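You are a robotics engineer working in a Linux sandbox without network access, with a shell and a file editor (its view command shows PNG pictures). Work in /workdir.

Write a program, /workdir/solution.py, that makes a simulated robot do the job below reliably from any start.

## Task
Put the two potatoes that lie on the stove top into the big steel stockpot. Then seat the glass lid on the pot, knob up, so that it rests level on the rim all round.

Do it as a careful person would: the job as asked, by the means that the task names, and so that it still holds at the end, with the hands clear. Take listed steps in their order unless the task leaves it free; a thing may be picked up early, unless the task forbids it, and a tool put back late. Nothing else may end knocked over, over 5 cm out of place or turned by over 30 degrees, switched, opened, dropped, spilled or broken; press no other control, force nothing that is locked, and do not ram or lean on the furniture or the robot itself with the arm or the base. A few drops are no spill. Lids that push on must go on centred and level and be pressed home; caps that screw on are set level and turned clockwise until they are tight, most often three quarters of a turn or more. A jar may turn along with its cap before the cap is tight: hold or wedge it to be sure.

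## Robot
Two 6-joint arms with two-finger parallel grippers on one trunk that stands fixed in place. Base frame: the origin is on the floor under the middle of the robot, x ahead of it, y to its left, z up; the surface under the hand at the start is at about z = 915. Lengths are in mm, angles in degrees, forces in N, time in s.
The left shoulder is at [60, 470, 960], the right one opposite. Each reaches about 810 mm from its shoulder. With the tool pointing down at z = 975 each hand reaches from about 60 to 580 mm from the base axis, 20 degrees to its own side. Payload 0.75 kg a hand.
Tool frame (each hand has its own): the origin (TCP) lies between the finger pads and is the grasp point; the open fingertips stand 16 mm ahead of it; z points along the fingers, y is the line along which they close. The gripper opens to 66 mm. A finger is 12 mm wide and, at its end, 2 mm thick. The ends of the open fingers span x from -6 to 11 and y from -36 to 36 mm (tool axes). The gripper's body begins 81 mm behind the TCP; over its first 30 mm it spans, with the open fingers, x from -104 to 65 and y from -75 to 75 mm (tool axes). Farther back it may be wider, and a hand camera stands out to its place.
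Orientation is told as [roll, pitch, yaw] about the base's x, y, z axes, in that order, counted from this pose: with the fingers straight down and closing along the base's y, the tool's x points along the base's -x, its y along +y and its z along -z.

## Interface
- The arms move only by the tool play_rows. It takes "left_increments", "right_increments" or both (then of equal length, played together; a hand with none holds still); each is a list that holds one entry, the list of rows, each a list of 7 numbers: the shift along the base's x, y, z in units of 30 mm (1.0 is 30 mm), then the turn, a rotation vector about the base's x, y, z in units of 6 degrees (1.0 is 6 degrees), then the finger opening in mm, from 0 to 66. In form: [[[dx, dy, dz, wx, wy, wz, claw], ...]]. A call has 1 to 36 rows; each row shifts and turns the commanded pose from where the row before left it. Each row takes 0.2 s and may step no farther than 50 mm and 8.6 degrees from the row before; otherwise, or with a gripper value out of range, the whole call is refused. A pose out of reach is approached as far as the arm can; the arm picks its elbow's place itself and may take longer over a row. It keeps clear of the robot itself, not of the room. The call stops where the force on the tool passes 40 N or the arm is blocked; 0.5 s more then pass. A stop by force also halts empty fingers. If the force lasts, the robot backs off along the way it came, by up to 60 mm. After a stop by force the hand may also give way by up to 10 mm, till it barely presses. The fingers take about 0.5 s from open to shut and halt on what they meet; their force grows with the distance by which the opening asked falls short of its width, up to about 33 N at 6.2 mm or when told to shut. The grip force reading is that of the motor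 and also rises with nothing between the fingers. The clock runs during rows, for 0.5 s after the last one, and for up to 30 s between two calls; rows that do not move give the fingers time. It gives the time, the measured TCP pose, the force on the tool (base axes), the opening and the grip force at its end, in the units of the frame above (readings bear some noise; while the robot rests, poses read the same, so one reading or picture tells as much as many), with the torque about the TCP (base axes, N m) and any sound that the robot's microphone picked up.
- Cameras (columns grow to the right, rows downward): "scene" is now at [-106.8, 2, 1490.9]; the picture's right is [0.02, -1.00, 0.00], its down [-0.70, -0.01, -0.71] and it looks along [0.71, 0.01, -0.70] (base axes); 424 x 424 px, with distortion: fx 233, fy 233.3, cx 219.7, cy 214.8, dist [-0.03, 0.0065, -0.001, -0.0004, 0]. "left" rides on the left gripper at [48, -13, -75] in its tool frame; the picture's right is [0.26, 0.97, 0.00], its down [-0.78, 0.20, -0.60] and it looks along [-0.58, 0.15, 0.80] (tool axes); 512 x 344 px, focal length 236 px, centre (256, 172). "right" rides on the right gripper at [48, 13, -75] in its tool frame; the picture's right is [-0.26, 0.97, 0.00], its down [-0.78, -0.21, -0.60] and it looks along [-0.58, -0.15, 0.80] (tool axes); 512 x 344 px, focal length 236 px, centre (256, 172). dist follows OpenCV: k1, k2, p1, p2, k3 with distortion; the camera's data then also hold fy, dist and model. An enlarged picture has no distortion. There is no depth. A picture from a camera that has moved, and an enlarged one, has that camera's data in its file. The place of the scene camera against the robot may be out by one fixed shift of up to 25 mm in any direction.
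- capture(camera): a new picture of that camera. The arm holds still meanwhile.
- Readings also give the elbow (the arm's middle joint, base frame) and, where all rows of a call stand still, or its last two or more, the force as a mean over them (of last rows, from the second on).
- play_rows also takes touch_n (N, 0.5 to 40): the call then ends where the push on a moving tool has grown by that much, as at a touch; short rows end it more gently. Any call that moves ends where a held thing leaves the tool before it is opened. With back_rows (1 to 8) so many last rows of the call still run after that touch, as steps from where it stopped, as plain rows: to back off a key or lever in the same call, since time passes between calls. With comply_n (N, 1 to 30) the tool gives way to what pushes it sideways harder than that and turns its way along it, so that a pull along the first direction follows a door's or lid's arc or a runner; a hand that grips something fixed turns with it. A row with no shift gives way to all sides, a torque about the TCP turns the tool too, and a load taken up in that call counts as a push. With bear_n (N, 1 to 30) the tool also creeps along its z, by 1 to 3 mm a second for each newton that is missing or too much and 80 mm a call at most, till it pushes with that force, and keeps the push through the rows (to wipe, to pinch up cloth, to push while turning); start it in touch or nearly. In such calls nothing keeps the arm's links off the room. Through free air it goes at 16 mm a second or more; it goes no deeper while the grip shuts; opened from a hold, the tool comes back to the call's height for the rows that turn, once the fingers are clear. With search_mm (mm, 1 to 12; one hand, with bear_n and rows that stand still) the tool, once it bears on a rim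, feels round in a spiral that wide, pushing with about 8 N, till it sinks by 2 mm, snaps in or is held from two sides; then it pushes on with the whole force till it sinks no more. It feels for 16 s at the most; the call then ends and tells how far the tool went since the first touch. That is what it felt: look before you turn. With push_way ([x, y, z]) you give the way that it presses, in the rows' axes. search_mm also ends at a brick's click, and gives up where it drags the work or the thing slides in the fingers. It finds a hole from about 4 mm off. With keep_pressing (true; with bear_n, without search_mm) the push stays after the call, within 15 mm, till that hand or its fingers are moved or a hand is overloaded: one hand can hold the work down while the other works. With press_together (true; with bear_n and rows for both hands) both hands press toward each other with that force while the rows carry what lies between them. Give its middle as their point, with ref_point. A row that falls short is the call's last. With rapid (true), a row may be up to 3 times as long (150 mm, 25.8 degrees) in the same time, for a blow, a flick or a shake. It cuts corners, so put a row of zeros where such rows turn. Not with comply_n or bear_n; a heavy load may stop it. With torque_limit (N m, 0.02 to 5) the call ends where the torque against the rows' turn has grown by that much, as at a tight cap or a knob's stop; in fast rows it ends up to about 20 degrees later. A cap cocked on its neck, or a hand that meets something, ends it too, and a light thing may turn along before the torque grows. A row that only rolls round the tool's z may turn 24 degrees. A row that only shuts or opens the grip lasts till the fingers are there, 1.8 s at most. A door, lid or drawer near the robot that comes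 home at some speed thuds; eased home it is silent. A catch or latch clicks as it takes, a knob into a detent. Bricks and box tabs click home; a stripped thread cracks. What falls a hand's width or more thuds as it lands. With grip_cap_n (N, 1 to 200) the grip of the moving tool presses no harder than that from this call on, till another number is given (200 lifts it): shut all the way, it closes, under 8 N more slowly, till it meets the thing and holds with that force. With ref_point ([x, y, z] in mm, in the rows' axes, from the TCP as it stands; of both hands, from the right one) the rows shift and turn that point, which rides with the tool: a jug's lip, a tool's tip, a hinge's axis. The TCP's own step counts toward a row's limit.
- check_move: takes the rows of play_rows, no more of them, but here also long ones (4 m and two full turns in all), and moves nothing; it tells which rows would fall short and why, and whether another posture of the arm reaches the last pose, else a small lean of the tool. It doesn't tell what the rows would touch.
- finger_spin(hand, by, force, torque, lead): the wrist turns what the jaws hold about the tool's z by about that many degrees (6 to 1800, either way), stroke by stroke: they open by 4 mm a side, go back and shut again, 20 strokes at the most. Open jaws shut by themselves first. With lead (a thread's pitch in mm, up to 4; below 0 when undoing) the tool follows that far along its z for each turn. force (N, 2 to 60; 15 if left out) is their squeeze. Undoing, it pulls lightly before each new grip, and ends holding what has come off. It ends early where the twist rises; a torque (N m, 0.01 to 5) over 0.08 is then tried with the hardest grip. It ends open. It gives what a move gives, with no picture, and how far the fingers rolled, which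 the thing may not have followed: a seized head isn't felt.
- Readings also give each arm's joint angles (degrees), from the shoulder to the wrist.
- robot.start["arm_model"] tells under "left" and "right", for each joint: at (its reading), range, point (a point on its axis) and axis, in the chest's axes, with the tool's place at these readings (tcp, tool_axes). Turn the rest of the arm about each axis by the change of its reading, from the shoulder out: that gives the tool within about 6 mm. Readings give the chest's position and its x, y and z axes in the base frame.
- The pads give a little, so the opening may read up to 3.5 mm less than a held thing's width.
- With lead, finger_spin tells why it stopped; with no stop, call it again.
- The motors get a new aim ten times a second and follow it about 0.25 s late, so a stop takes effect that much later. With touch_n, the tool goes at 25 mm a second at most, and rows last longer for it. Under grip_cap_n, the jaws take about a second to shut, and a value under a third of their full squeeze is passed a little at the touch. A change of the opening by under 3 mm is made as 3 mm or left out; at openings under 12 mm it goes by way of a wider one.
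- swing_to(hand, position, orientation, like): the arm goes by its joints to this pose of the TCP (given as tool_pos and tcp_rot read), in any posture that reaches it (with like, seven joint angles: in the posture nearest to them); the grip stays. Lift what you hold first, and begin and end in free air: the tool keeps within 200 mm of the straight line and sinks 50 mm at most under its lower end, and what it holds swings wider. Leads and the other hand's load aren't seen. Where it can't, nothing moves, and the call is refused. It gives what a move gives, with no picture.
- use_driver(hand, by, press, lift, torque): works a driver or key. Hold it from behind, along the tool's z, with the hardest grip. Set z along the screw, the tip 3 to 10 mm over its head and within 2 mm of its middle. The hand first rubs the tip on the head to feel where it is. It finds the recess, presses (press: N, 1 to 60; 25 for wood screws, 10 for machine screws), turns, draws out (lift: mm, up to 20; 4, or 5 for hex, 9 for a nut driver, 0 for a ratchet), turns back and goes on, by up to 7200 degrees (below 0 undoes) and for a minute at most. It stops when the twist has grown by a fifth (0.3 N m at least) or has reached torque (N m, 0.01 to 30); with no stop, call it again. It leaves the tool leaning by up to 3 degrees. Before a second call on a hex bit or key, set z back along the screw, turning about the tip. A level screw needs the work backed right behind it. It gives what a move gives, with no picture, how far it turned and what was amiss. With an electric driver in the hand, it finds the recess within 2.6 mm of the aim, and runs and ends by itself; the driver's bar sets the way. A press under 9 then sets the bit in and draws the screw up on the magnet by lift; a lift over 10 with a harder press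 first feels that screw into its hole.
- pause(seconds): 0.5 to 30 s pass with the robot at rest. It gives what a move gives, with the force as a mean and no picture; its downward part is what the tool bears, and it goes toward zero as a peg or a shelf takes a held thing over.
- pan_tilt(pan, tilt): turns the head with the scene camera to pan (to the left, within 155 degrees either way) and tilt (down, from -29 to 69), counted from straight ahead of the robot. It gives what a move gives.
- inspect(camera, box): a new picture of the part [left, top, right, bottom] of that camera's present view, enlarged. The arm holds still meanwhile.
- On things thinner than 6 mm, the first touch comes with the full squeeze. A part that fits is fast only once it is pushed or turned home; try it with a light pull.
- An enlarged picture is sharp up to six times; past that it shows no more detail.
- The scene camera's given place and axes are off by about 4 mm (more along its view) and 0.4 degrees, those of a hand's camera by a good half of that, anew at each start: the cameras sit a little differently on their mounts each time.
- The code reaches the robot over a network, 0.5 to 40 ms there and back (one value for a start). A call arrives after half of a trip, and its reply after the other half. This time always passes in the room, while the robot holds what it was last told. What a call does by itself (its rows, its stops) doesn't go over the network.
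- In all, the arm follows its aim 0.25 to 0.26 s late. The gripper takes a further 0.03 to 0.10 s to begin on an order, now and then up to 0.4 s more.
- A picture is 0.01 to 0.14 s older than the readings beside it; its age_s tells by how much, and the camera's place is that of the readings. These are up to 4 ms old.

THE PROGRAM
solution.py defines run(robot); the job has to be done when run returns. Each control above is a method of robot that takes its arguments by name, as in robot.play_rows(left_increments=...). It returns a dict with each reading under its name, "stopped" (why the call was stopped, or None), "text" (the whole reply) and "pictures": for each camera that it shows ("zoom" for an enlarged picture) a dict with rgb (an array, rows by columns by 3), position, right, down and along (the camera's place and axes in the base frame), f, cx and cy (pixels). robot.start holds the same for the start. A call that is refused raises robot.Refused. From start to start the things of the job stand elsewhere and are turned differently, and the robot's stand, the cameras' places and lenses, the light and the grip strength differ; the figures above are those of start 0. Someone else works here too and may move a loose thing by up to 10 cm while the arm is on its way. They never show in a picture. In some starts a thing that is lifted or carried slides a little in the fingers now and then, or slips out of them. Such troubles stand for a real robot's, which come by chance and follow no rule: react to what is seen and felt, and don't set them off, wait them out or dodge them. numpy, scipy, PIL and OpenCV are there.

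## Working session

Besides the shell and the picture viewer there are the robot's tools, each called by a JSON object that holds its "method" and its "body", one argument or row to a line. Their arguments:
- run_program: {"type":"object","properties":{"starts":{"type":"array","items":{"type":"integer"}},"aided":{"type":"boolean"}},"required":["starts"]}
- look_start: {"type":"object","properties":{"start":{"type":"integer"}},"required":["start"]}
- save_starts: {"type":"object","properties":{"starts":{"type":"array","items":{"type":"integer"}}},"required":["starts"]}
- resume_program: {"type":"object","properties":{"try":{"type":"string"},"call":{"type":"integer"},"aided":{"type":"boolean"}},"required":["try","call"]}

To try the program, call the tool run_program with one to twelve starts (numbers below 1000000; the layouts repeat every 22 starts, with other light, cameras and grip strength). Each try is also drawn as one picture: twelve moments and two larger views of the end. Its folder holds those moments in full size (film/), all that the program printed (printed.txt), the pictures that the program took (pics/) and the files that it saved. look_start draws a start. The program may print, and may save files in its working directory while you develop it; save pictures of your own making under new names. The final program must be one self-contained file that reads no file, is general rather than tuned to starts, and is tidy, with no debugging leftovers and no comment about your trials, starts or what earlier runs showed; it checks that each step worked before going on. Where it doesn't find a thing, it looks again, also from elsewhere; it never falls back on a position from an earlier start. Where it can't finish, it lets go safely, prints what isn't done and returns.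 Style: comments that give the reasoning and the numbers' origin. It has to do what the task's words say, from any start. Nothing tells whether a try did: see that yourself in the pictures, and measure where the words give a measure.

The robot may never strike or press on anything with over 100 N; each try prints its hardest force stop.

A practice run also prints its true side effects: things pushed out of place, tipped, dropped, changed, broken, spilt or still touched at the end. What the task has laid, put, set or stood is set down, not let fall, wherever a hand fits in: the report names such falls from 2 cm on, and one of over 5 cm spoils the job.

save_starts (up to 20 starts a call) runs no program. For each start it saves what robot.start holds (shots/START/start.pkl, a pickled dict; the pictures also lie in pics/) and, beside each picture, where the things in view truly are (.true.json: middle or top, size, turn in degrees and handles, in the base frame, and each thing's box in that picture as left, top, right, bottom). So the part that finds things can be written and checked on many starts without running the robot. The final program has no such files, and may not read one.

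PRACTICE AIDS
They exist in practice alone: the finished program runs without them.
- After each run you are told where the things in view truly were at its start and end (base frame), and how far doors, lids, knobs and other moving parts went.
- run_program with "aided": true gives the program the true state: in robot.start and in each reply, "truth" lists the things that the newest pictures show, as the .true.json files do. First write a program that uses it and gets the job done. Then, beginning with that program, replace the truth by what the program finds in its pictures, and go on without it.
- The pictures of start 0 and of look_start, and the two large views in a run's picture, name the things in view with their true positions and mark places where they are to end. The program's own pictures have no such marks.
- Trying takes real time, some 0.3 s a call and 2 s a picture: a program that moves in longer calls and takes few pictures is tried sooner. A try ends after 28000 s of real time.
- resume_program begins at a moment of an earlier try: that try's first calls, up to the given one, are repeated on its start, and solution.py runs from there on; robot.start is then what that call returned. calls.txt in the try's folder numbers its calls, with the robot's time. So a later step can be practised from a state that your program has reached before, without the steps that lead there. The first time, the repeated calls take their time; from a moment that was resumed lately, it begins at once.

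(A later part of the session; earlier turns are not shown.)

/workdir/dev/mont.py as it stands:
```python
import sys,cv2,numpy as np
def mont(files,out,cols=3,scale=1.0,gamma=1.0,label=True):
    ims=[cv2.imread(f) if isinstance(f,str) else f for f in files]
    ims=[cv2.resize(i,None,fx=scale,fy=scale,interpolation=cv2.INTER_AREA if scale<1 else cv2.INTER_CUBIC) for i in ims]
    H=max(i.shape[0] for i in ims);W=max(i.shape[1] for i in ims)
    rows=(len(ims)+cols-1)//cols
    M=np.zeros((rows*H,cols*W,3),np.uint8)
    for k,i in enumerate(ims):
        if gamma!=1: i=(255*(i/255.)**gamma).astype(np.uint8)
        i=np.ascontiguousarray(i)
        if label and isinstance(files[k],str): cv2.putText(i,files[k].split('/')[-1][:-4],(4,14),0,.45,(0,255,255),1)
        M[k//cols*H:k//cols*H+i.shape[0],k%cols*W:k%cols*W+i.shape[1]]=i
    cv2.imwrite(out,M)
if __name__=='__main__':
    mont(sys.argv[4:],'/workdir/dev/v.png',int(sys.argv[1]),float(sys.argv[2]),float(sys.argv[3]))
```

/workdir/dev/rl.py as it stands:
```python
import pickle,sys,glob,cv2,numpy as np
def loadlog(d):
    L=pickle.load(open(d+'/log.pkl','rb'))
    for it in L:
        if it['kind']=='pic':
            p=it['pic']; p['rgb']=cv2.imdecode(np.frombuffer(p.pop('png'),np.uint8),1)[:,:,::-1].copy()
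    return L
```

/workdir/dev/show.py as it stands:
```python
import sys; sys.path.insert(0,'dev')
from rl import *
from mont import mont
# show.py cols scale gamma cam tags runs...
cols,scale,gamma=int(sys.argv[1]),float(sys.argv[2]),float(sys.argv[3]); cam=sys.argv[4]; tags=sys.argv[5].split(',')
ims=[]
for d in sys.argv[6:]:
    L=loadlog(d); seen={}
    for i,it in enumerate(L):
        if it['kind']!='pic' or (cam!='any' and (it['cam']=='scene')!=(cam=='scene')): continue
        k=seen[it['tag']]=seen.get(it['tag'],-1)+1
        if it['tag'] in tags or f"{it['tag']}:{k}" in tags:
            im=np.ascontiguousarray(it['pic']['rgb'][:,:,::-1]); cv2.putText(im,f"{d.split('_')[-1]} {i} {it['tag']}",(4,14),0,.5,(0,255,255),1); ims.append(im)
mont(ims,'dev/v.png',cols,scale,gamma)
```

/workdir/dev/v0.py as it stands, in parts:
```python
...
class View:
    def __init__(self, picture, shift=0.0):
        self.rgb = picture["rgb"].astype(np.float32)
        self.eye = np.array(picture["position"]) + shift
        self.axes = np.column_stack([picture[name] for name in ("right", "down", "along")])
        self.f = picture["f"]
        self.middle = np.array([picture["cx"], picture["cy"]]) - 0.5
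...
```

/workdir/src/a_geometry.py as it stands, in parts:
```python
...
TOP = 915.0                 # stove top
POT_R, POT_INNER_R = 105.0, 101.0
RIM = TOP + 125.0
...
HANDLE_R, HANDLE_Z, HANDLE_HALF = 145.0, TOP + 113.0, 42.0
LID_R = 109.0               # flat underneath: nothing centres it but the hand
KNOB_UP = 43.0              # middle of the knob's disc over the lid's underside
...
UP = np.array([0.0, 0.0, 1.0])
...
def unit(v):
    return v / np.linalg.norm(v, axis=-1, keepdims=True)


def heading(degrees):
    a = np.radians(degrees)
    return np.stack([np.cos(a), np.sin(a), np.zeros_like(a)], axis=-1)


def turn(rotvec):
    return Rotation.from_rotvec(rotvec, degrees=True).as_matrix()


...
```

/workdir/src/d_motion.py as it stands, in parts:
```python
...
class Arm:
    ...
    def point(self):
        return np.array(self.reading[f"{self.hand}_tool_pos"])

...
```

```bash
cd /workdir && cat > src/b_vision.py <<'E'


# -------------------------------------------------------------------- vision
# Steel and glass mirror the black stove, so pot, lid and knob are told by their
# outlines: an outline is (points, tangents) round the thing's own origin.
def ramp(value, low, high):
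    return np.clip((value - low) / (high - low), 0, 1)


def blurred(image, sigma):
    return cv2.GaussianBlur(image, (0, 0), sigma)


class View:
    """An undistorted picture with its camera. shift corrects the camera's place."""

    def __init__(self, picture, shift=0.0):
        self.rgb = picture["rgb"].astype(np.float32)
        self.eye = np.array(picture["position"]) + shift
        self.axes = np.column_stack([picture[name] for name in ("right", "down", "along")])
        self.f = picture["f"]
        self.middle = np.array([picture["cx"], picture["cy"]]) - 0.5
        self.edge_fields = {}

    def project(self, points):
        d = (points - self.eye) @ self.axes
        return self.middle + self.f * d[..., :2] / np.maximum(d[..., 2:], 1)

    def shows(self, points):
        pixels = self.project(points)
        return ((pixels >= 0) & (pixels < self.rgb.shape[1::-1])).all(axis=-1)

    def grain(self, point):
        """Millimetres a pixel at that point."""
        return float((point - self.eye) @ self.axes[:, 2]) / self.f

    def on_level(self, pixels, z):
        rays = np.concatenate([(pixels - self.middle) / self.f, np.ones_like(pixels[..., :1])], -1) @ self.axes.T
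        return self.eye + rays * (z - self.eye[2]) / np.minimum(rays[..., 2:], -1e-3)

    @staticmethod
    def sample(image, pixels):
        rows = pixels.astype(np.float32).reshape(-1, *pixels.shape[-2:])
        values = [cv2.remap(image, rows[first:first + 30000], None, cv2.INTER_LINEAR)
                  for first in range(0, len(rows), 30000)]
        return np.concatenate(values).reshape(pixels.shape[:-1] + image.shape[2:])

    def edges(self, blur):
        """The gradient's direction as a doubled angle, so that light-to-dark and
        dark-to-light agree, scaled so that faint and glaring edges count alike."""
        if not self.edge_fields:
            smooth = blurred(np.sqrt(self.rgb + 8), 0.7)
            gx, gy = cv2.Sobel(smooth, -1, 1, 0), cv2.Sobel(smooth, -1, 0, 1)
            xx, yy, xy = (gx * gx).sum(axis=2), (gy * gy).sum(axis=2), (gx * gy).sum(axis=2)
            energy = xx + yy
            scale = 0.5 * (energy + blurred(energy, 2.0)) + 2 * np.percentile(energy, 30) + 0.15
            self.edge_fields[0] = np.dstack([xx - yy, 2 * xy]) / scale[..., None]
        if blur not in self.edge_fields:
            self.edge_fields[blur] = blurred(self.edge_fields[0], blur)
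        return self.edge_fields[blur]

    def support(self, points, tangents, blur):
        """Per point, about 1 on an edge along its tangent, 0 on plain ground, below 0
        on an edge across it."""
        pixels = self.project(points)
        u, v = np.moveaxis(self.project(points + tangents) - pixels, -1, 0)
        field = self.sample(self.edges(blur), pixels)
        return (field[..., 0] * (v * v - u * u) - field[..., 1] * 2 * u * v) / (u * u + v * v + 1e-9)

    def tan(self):
        """1 where the picture has a potato's colour. With the greys balanced, its hue
        is 30 to 33 degrees (up to 55 in glare), that of the wooden counter 14 to 21."""
        rgb = blurred(self.rgb, 0.7)
        high, low = rgb.max(axis=2), rgb.min(axis=2)
        grey = rgb[(high < 250) & (low > 40) & (low > 0.72 * high)]
        cast = grey.mean(axis=0) / grey.mean() if len(grey) > 500 else 1
        hue, colour, light = np.moveaxis(cv2.cvtColor(rgb / cast / 255, cv2.COLOR_RGB2HSV), -1, 0)
        tan = ramp(hue, 22, 27) * ramp(hue, 68, 58) * ramp(colour, 0.22, 0.38) * ramp(light, 0.14, 0.34)
        return np.maximum(tan, ndimage.binary_fill_holes(tan > 0.5) & (light > 0.5))    # highlights


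def lattice(*axes):
    return np.stack(np.meshgrid(*axes, indexing="ij"), axis=-1).reshape(-1, len(axes))


def peaks(places, scores, apart, count):
    """Indices of the best-scoring places, no two closer than apart."""
    scores, found = scores.copy(), []
    while len(found) < count and np.isfinite(scores.max()):
        found.append(int(np.argmax(scores)))
        scores[np.linalg.norm(places - places[found[-1]], axis=-1) < apart] = -np.inf
    return found


def climb(score, start, steps, halvings):
    """Pattern search: go to the best neighbour; halve the steps when none is better.
    steps holds one row for each way in which the parameters may change."""
    moves = lattice(*[(0, -1, 1)] * len(steps)) @ np.array(steps, float)
    for _ in range(halvings):
        for _ in range(8):
            scores = score(start + moves)
            best = int(np.argmax(scores))
            start = start + moves[best]
            if best == 0:
                break
        moves = moves / 2
    return start, float(scores[best])


def ring(radius, z, count=90):
    ways = heading(np.arange(count) * 360.0 / count)
    return radius * ways + z * UP, np.cross(UP, ways)


def joined(*outlines):
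    return tuple(np.concatenate(parts) for parts in zip(*outlines))


def turned_solid(profile):
    return np.concatenate([ring(radius, z, 48)[0] for radius, z in profile])


def contour(solids, eye, spacing):
    """The joint outline, seen from eye, of convex solids given by points on them."""
    ahead = unit(-eye)
    across = unit(np.cross(ahead, UP + [1e-3, 0, 0]))
    basis = np.column_stack([across, np.cross(ahead, across)]) * np.linalg.norm(eye)

    def flat(points):
        return ((points - eye) @ basis / ((points - eye) @ ahead)[:, None]).astype(np.float32)

    loops = [solid[cv2.convexHull(flat(solid), returnPoints=False)[:, 0]] for solid in solids]
    outlines = []
    for loop in loops:
        closed = np.vstack([loop, loop[:1]])
        run = np.r_[0, np.cumsum(np.linalg.norm(np.diff(flat(closed), axis=0), axis=1))]
        marks = np.arange(0, run[-1], spacing)[:, None] + [0, -0.5, 0.5]
        points, behind, before = np.stack([np.interp(marks.T, run, c, period=run[-1]) for c in closed.T], -1)
        free = np.ones(len(points), bool)
        for other in loops:
            if other is not loop:
                free &= [cv2.pointPolygonTest(flat(other), p.tolist(), False) < 0 for p in flat(points)]
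        outlines.append((points[free], (before - behind)[free]))
    return joined(*outlines)


# Radius and height over the middle of the disc, measured in hand pictures.
KNOB = [turned_solid([(8, -10), (22, -4), (21.3, 4), (20.3, 6), (18, 7)]), turned_solid([(8, -27), (8, -10)])]
POT_RIM = ring(POT_R - 1.5, 0.0)
LID_EDGE = ring(LID_R - 1.0, 2.5)


def knob_outline(eye, spacing=2.0):
    return contour(KNOB, eye, spacing)


def lid_outline(eye):
    """The edge and the knob, round the middle of the lid's underside."""
    points, tangents = knob_outline(eye - KNOB_UP * UP, 4.0)
    return joined(LID_EDGE, (points + KNOB_UP * UP, tangents))


def handles_outline(eye, yaw):
    """Both sides of the handles' 10 mm tube, round the middle of the rim."""
    r, half = HANDLE_R - 5, HANDLE_HALF - 5
    line = [(x, side * half, 1, 0) for x in np.arange(r - 36, r - 10, 5) for side in (-1, 1)]
    line += [(r, y, 0, 1) for y in np.arange(-24, 25, 6)]
    line += [(r - 3.5, side * (half - 3.5), 0.7, -0.7 * side) for side in (-1, 1)]
    line = np.vstack([line, -np.array(line)])
    axes = turn(yaw * UP)[:, :2].T
    points, tangents = line[:, :2] @ axes + (HANDLE_Z - RIM) * UP, line[:, 2:] @ axes
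    aside = 5 * unit(np.cross(tangents, points - eye))
    return joined((points + aside, tangents), (points - aside, tangents))


def walls_outline(eye):
    """The pot's sides and foot, which a lid leaves in sight."""
    points, tangents = contour([turned_solid([(POT_R, 0), (POT_R, TOP - RIM + 6), (POT_R - 4, TOP - RIM)])], eye, 7.0)
    low = points[:, 2] < -25
    return points[low], tangents[low]


def rating(view, outline, blur):
    """Mean support of the outline as a function of its poses [x, y, z, tilt about x, y]."""
    points, tangents = outline

    def score(poses):
        if poses.shape[1] == 3:
            return view.support(poses[:, None] + points, tangents, blur).mean(axis=1)
        tilts = np.swapaxes(turn(np.pad(poses[:, 3:], ((0, 0), (0, 1)))), 1, 2)
        return view.support(poses[:, None, :3] + points @ tilts, tangents @ tilts, blur).mean(axis=1)

    return score


def fit_level(view, outline, guess, within):
    """The place near guess, and at its height, where the outline fits best, and how well."""
    step = 3 * view.grain(guess)
    offsets = np.arange(-(within // step), within // step + 1) * step
    places = guess + lattice(offsets, offsets, [0.0])
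    starts = places[peaks(places, rating(view, outline, 2.0)(places), 3 * step, 3)]
    return max((climb(rating(view, outline, 0.8), start, step / 2 * np.eye(3)[:2], 4) for start in starts),
               key=lambda fit: fit[1])


def sight_steps(view, point, size):
    """Steps across and along the line of sight that each move the outline of a thing of
    that radius by about a pixel."""
    ray = unit(point - view.eye)
    across = unit(np.cross(ray, view.axes[:, 1]))
    return view.grain(point) * np.array([across, np.cross(ray, across), ray * np.linalg.norm(point - view.eye) / size])
E
cat > dev/vt.py <<'E'
import sys,glob,time; sys.path.insert(0,'/workdir/dev')
from rl import *
from mont import mont
for f in('a_geometry','b_vision','c_plan'): exec(open(f'/workdir/src/{f}.py').read())
np.set_printoptions(precision=1,suppress=True,linewidth=200,sign=' ')
def tr(it,name): return [t for t in it['truth'] or [] if t['name']==name]
def over(v,pts,s=2,col=(0,0,255),im=None,g=.7):
    if im is None: im=cv2.resize((255*(v.rgb[:,:,::-1]/255)**g).astype(np.uint8),None,fx=s,fy=s,interpolation=cv2.INTER_CUBIC)
    for u in v.project(pts).reshape(-1,2):
        if np.abs(u).max()<5000: cv2.circle(im,tuple(np.round((u+.5)*s-.5).astype(int)),1,col,-1)
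    return im
def pics(L,*tags): return [it for it in L if it['kind']=='pic' and it['tag'] in tags]
E
cat > dev/t.py <<'E'
exec(open('/workdir/dev/vt.py').read())
ims=[]
for d in ['runs/008_start3']+sorted(glob.glob('runs/010*')):
    L=loadlog(d); print(d)
    it=pics(L,'pot')[0]; v=View(it['pic']); t=tr(it,'stockpot')[0]; C=np.array([*t['centre'][:2],RIM])
    p,s=fit_level(v,POT_RIM,C,40); q,s2=climb(rating(v,POT_RIM,.8),p,sight_steps(v,p,105),4)
    print(' pot level',p-C,'%.2f'%s,' free',q-C,'%.2f'%s2)
    sh=-(q-C); v=View(it['pic'],sh)
    o=joined(handles_outline(v.eye-C,t['yaw']),walls_outline(v.eye-C)); h,s=fit_level(v,o,C,40); print(' handles',h-C,'%.2f'%s)
    if len(ims)<4: ims.append(over(v,C+joined(o,POT_RIM)[0]))
    for it in pics(L,'lid','lid_down','lid_on'):
        v=View(it['pic'],sh); K=np.array(tr(it,'stockpot lid')[0]['centre'])-[0,0,25]
        p,s=fit_level(v,LID_EDGE,K,30); q,s2=climb(rating(v,LID_EDGE,.8),p,sight_steps(v,p,105),4)
        k,s3=fit_level(v,knob_outline(v.eye-K-43*UP),K+43*UP,20)
        h,s4=fit_level(v,o,C,40)
        print('  ',it['tag'].ljust(9),p-K,'%.2f'%s,' free',q-K,'%.2f'%s2,'knob',k-K-43*UP,'%.2f'%s3,'handles',h-C,'%.2f'%s4)
    if len(ims)<4: ims.append(over(v,K+lid_outline(v.eye-K)[0]))
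mont(ims,'dev/v.png',2,1)
E
time python dev/t.py
```

```text
runs/008_start3
 pot level [ -8.2 -16.9   0. ] 0.96  free [ -7.6 -16.9  -0.4] 0.96
 handles [-3.3  3.   0. ] 0.49
   lid       [ 5.6 -1.4  0. ] 0.81  free [-2.1 -3.4  6.1] 1.07 knob [ 5.5 -0.6  0. ] 0.46 handles [  3.1  30.9   0. ] 0.00
   lid_down  [ 5.3 -0.6  0. ] 0.69  free [ 2.  -0.2  2.7] 0.73 knob [ 21.7  14.4   0. ] 0.27 handles [-3.7  3.2  0. ] 0.37
   lid_on    [ 5.5 -0.6  0. ] 0.83  free [-1.3 -0.8  4.1] 0.87 knob [ 5.1 -0.4  0. ] 0.49 handles [-2.6  3.1  0. ] 0.35
   lid_down  [ 4.2 -0.3  0. ] 0.62  free [-3.4 -0.3  4. ] 0.67 knob [ 20.2  11.9   0. ] 0.21 handles [-2.5  2.9  0. ] 0.28
   lid_on    [ 5.  -0.7  0. ] 0.74  free [-2.6 -0.7  4.1] 0.83 knob [ 4.4 -0.6  0. ] 0.52 handles [-3.7  3.4  0. ] 0.35
runs/010_start1
 pot level [-8.9 15.6  0. ] 0.86  free [-11.8  16.2   2.3] 0.87
 handles [-3.7 -2.7  0. ] 0.38
   lid       [ 3.4 -2.6  0. ] 0.69  free [-5.5 -4.8  9.2] 1.00 knob [ 3.5 -1.5  0. ] 0.24 handles [-38.2 -38.2   0. ] 0.00
   lid_down  [ 4.7 -1.1  0. ] 0.57  free [ 1.6 -0.3  2.8] 0.58 knob [ 0.3 -1.9  0. ] 0.16 handles [-3.3  2.5  0. ] 0.31
   lid_on    [ 5.2 -0.8  0. ] 0.69  free [ 0.9 -0.2  3.4] 0.74 knob [-1.2 -1.2  0. ] 0.46 handles [-3.3  2.5  0. ] 0.30
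   lid_down  [ 4.2  0.1  0. ] 0.56  free [-1.9  0.3  4.6] 0.61 knob [ 20.9  15.6   0. ] 0.26 handles [-3.5  2.3  0. ] 0.29
   lid_on    [ 5.  -0.1  0. ] 0.68  free [ 1.3  0.1  2.6] 0.72 knob [ 4.5 -0.4  0. ] 0.49 handles [-3.8  2.7  0. ] 0.29
runs/010_start13
 pot level [-7.6 16.9  0. ] 0.86  free [-8.2 17.   0.4] 0.86
 handles [-6.3  2.1  0. ] 0.42
   lid       [ 0.5 -1.9  0. ] 0.71  free [-11.2  -3.8   9.4] 1.03 knob [ 1.   0.4  0. ] 0.46 handles [ 0.6  5.4  0. ] 0.07
   lid_down  [ 0.8 -3.7  0. ] 0.58  free [-5.4 -1.6  5.2] 0.70 knob [ 14.4 -22.2   0. ] 0.23 handles [-5.3  2.   0. ] 0.29
   lid_on    [ 2.8  1.1  0. ] 0.70  free [ 2.8  1.1  0. ] 0.70 knob [-4.6 -1.5  0. ] 0.52 handles [-6.1  1.7  0. ] 0.29
   lid_down  [ 1.5  1.2  0. ] 0.58  free [ 0.3  1.5  0.8] 0.58 knob [-8.6  2.7  0. ] 0.16 handles [-1.  -4.1  0. ] 0.33
   lid_on    [ 2.   0.6  0. ] 0.68  free [-11.9  -0.5   9.2] 0.82 knob [-3.5  0.   0. ] 0.45 handles [-6.6 -2.9  0. ] 0.35
runs/010_start16
 pot level [-10.6   4.7   0. ] 0.85  free [-13.5   5.3   2. ] 0.87
 handles [-2.7  2.4  0. ] 0.42
   lid       [ 2.9 -2.1  0. ] 0.73  free [ 4.3 -1.9 -1.6] 0.74 knob [-4.4 -1.2  0. ] 0.46 handles [-5.7 -3.1  0. ] 0.23
   lid_down  [ 3.9 -2.9  0. ] 0.55  free [ 1.6 -2.8  1.7] 0.57 knob [-1.5 -0.1  0. ] 0.19 handles [-2.3  2.6  0. ] 0.28
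   lid_on    [ 5.5 -1.6  0. ] 0.65  free [-8.5  0.6  8.4] 0.82 knob [-1.6  0.3  0. ] 0.45 handles [-3.5  2.8  0. ] 0.27
   lid_down  [ 3.5  1.9  0. ] 0.55  free [-6.4  0.1  7.5] 0.61 knob [-19.9  -4.    0. ] 0.24 handles [-2.   2.6  0. ] 0.32
   lid_on    [ 3.2  2.   0. ] 0.58  free [-6.7  0.4  7.5] 0.72 knob [-1.1  0.1  0. ] 0.49 handles [-2.3  2.6  0. ] 0.31
runs/010_start5
 pot level [-11.3  -9.3   0. ] 0.81  free [-15.3  -7.8   3.3] 0.86
 handles [-3.  -0.8  0. ] 0.39
   lid       [ 2.1 -1.8  0. ] 0.66  free [ 1.4 -1.8  1. ] 0.67 knob [-4.   1.3  0. ] 0.36 handles [-39.5 -39.5   0. ] 0.00
   lid_down  [-5.3  1.5  0. ] 0.56  free [-6.1  1.6  0.9] 0.57 knob [ 22.  -17.9   0. ] 0.24 handles [-1.3  2.5  0. ] 0.32
   lid_on    [ 4.6  1.   0. ] 0.67  free [ 2.1  1.5  1.9] 0.70 knob [-2.  -1.3  0. ] 0.50 handles [-1.6  2.5  0. ] 0.31
   lid_down  [-0.1 -3.4  0. ] 0.50  free [ 1.2 -3.7 -1.6] 0.50 knob [ 4.6 -4.9  0. ] 0.23 handles [-3.2 -0.9  0. ] 0.27
   lid_on    [ 5.6 -0.6  0. ] 0.60  free [ 1.7  0.5  2.8] 0.64 knob [-1.1 -2.   0. ] 0.49 handles [-2.9 -1.   0. ] 0.31
real	0m2.724s
user	0m2.752s
sys	0m0.141s
```

View /workdir/dev/v.png

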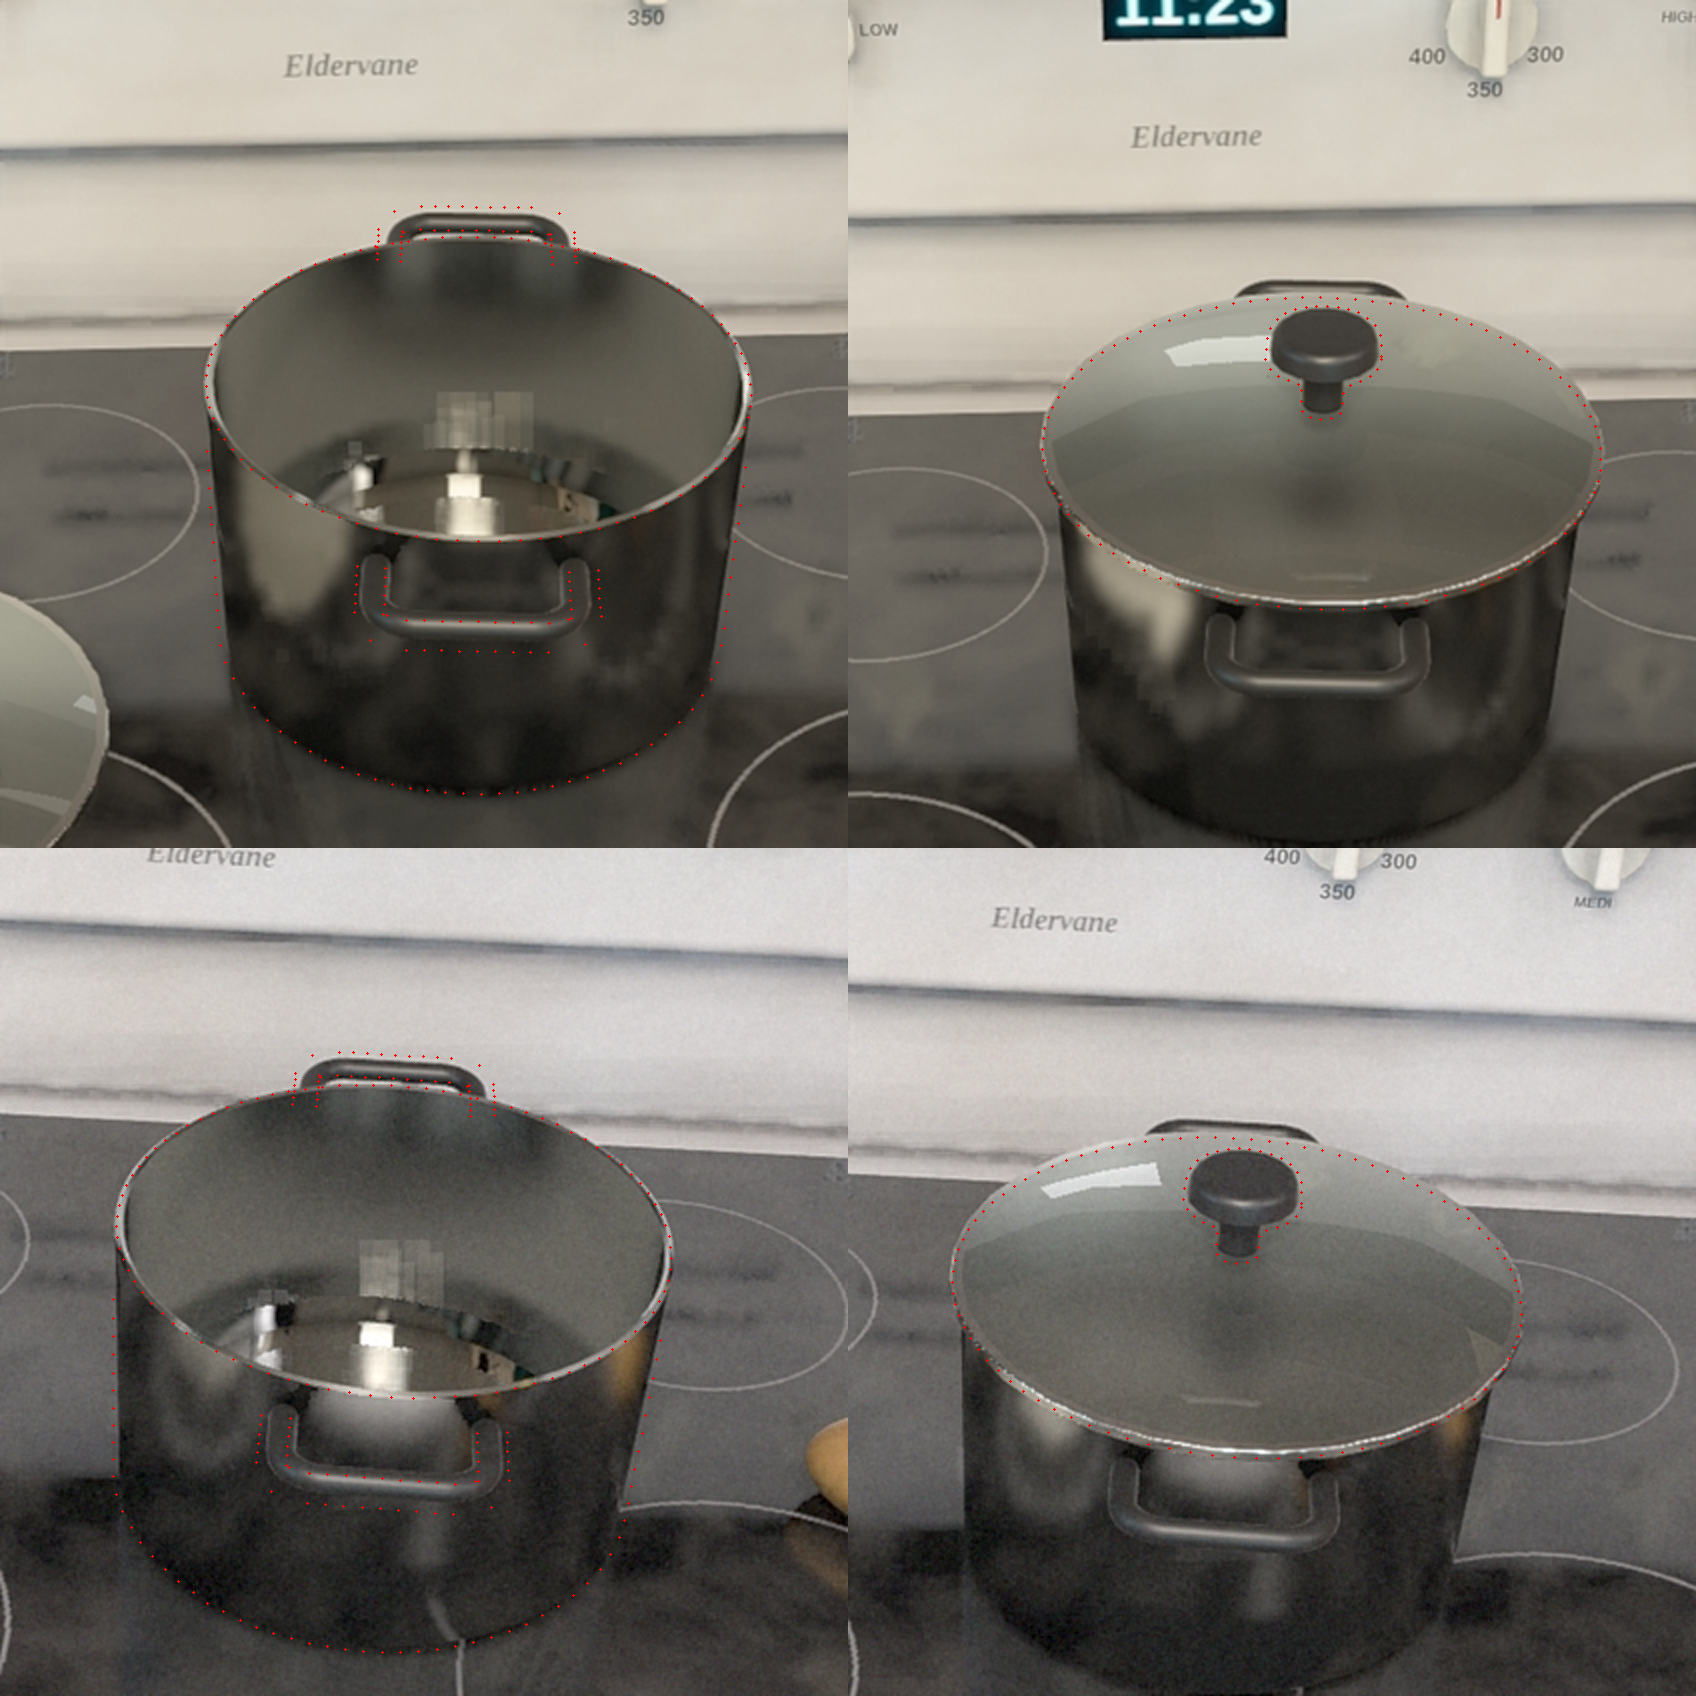

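```bash
cd /workdir && cat > dev/t.py <<'E'
exec(open('/workdir/dev/vt.py').read())
from scipy.optimize import minimize
np.set_printoptions(precision=2)
D=[]
for d in ['runs/008_start3']+sorted(glob.glob('runs/010*')):
    L=loadlog(d); it=pics(L,'pot')[0]; v=View(it['pic']); t=tr(it,'stockpot')[0]; C=np.array([*t['centre'][:2],RIM])
    p,s=fit_level(v,POT_RIM,C,40); q,s2=climb(rating(v,POT_RIM,.8),p,sight_steps(v,p,105),4)
    D.append(dict(C=C,yaw=t['yaw'],off=q-C,pots=[View(i['pic']) for i in pics(L,'pot')],lids=[(View(i['pic']),np.array(tr(i,'stockpot lid')[0]['centre'])-[0,0,25]) for i in pics(L,'lid','lid_on')]))
def H(eye,yaw,r,half,z,tube):
    line = [(x, side * half, 1, 0) for x in np.linspace(108, r - 14, 4) for side in (-1, 1)]
    line += [(r, y, 0, 1) for y in np.arange(-18, 19, 6)]
    line = np.vstack([line, -np.array(line)]); axes = turn(yaw * UP)[:, :2].T
    points, tangents = line[:, :2] @ axes + z * UP, line[:, 2:] @ axes
    aside = tube * unit(np.cross(tangents, points - eye))
    return joined((points + aside, tangents), (points - aside, tangents))
def sc(v,o,P,b): return v.support(P+o[0],o[1],b).mean()
def f_rim(p,d,b): return np.mean([sc(v,ring(p[0],p[1]),d['C']+d['off'],b) for v in d['pots']])
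def f_wall(p,d,b): 
    P=d['C']+d['off']; v=d['pots'][0]; o=contour([turned_solid([(p[0],0),(p[0],-119),(p[1],-125)])],v.eye-P,7.); k=o[0][:,2]<-25
    return np.mean([sc(v,(o[0][k],o[1][k]),P,b) for v in d['pots']])
def f_h(p,d,b): P=d['C']+d['off']; return np.mean([sc(v,H(v.eye-P,d['yaw'],*p),P,b) for v in d['pots']])
def f_lid(p,d,b): return np.mean([sc(v,ring(p[0],p[1]),K+d['off'],b) for v,K in d['lids']])
def f_knob(p,d,b):
    S=[turned_solid([(p[1],-10),(p[0],-4),(p[0]-.7,4),(p[0]-1.7,6),(p[0]-4,7)])*[1,1,p[4]],turned_solid([(p[1],p[2]),(p[1],-10*p[4])])]
    return np.mean([sc(v,contour(S,v.eye-K-43*UP,2.),K+d['off']+p[3]*UP,b) for v,K in d['lids']])
F=dict(rim=[f_rim,[103.5,0]],wall=[f_wall,[103,100]],h=[f_h,[136,34,-12,4.5]],lid=[f_lid,[109,4]],knob=[f_knob,[21,7.5,-26,43,.95]])
def nm(f,x,s): x=np.array(x,float); return minimize(lambda y:-f(y),x,method='Nelder-Mead',options=dict(initial_simplex=np.vstack([x,x+np.diag(s)]),xatol=.03,fatol=1e-3))
for b in(2.,1.2,.8,.8,.8):
    for k,e in F.items():
        s=np.ones(len(e[1])); 
        if k=='knob': s[4]=.05
        if k=='rim': r=nm(lambda p:np.mean([f_rim([p[0],-.5],d,b) for d in D]),e[1][:1],s[:1]); e[1]=np.r_[r.x,-.5]
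        else: r=nm(lambda p:np.mean([e[0](p,d,b) for d in D]),e[1],s); e[1]=r.x
        if b==.8: print(k,e[1],'%.2f'%-r.fun,end=' | ')
    for d in D:
        def tot(o): d['off']=o; return sum(w*F[k][0](F[k][1],d,b) for k,w in(('rim',1),('h',.3),('lid',1),('knob',.4)))
        d['off']=nm(tot,d['off'],np.ones(3)).x
    print()
for d in D: print(d['off'],[round(float(e[0](e[1],d,.8)),2) for e in F.values()])
E
time python dev/t.py
```

```text
rim [104.27  -0.5 ] 0.83 | wall [ 103.75  103.75] 0.79 | h [136.36  34.56 -11.54   3.99] 0.62 | lid [ 109.65    4.02] 0.78 | knob [ 20.03   7.23 -26.07  42.88   0.98] 0.90 | 
rim [104.33  -0.5 ] 0.85 | wall [ 103.74  103.74] 0.80 | h [136.28  34.45 -11.56   4.02] 0.61 | lid [ 109.64    4.11] 0.78 | knob [ 20.06   7.21 -25.87  43.04   0.97] 0.90 | 
rim [104.33  -0.5 ] 0.85 | wall [ 103.72  103.72] 0.80 | h [136.25  34.57 -11.34   3.98] 0.61 | lid [ 109.65    4.21] 0.78 | knob [ 20.05   7.2  -25.84  43.08   0.98] 0.90 | 
[ -1.13 -17.63  -3.94] [0.94, 0.96, 0.58, 0.9, 1.09]
[-8.15 15.81  0.55] [0.86, 0.75, 0.51, 0.77, 0.85]
[-10.63  16.09   0.99] [0.77, 0.78, 0.81, 0.88, 1.05]
[-11.82   5.5    1.4 ] [0.83, 0.76, 0.75, 0.65, 0.77]
[-17.46  -8.57   4.3 ] [0.86, 0.78, 0.39, 0.7, 0.75]
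real	0m12.566s
user	0m12.479s
sys	0m0.272s
```

```bash
cd /workdir && python dev/show.py 4 1 0.8 scene pot_high,pot_low runs/010_start1 runs/010_start5 runs/010_start13 runs/010_start16
```

```text
(no output)
```

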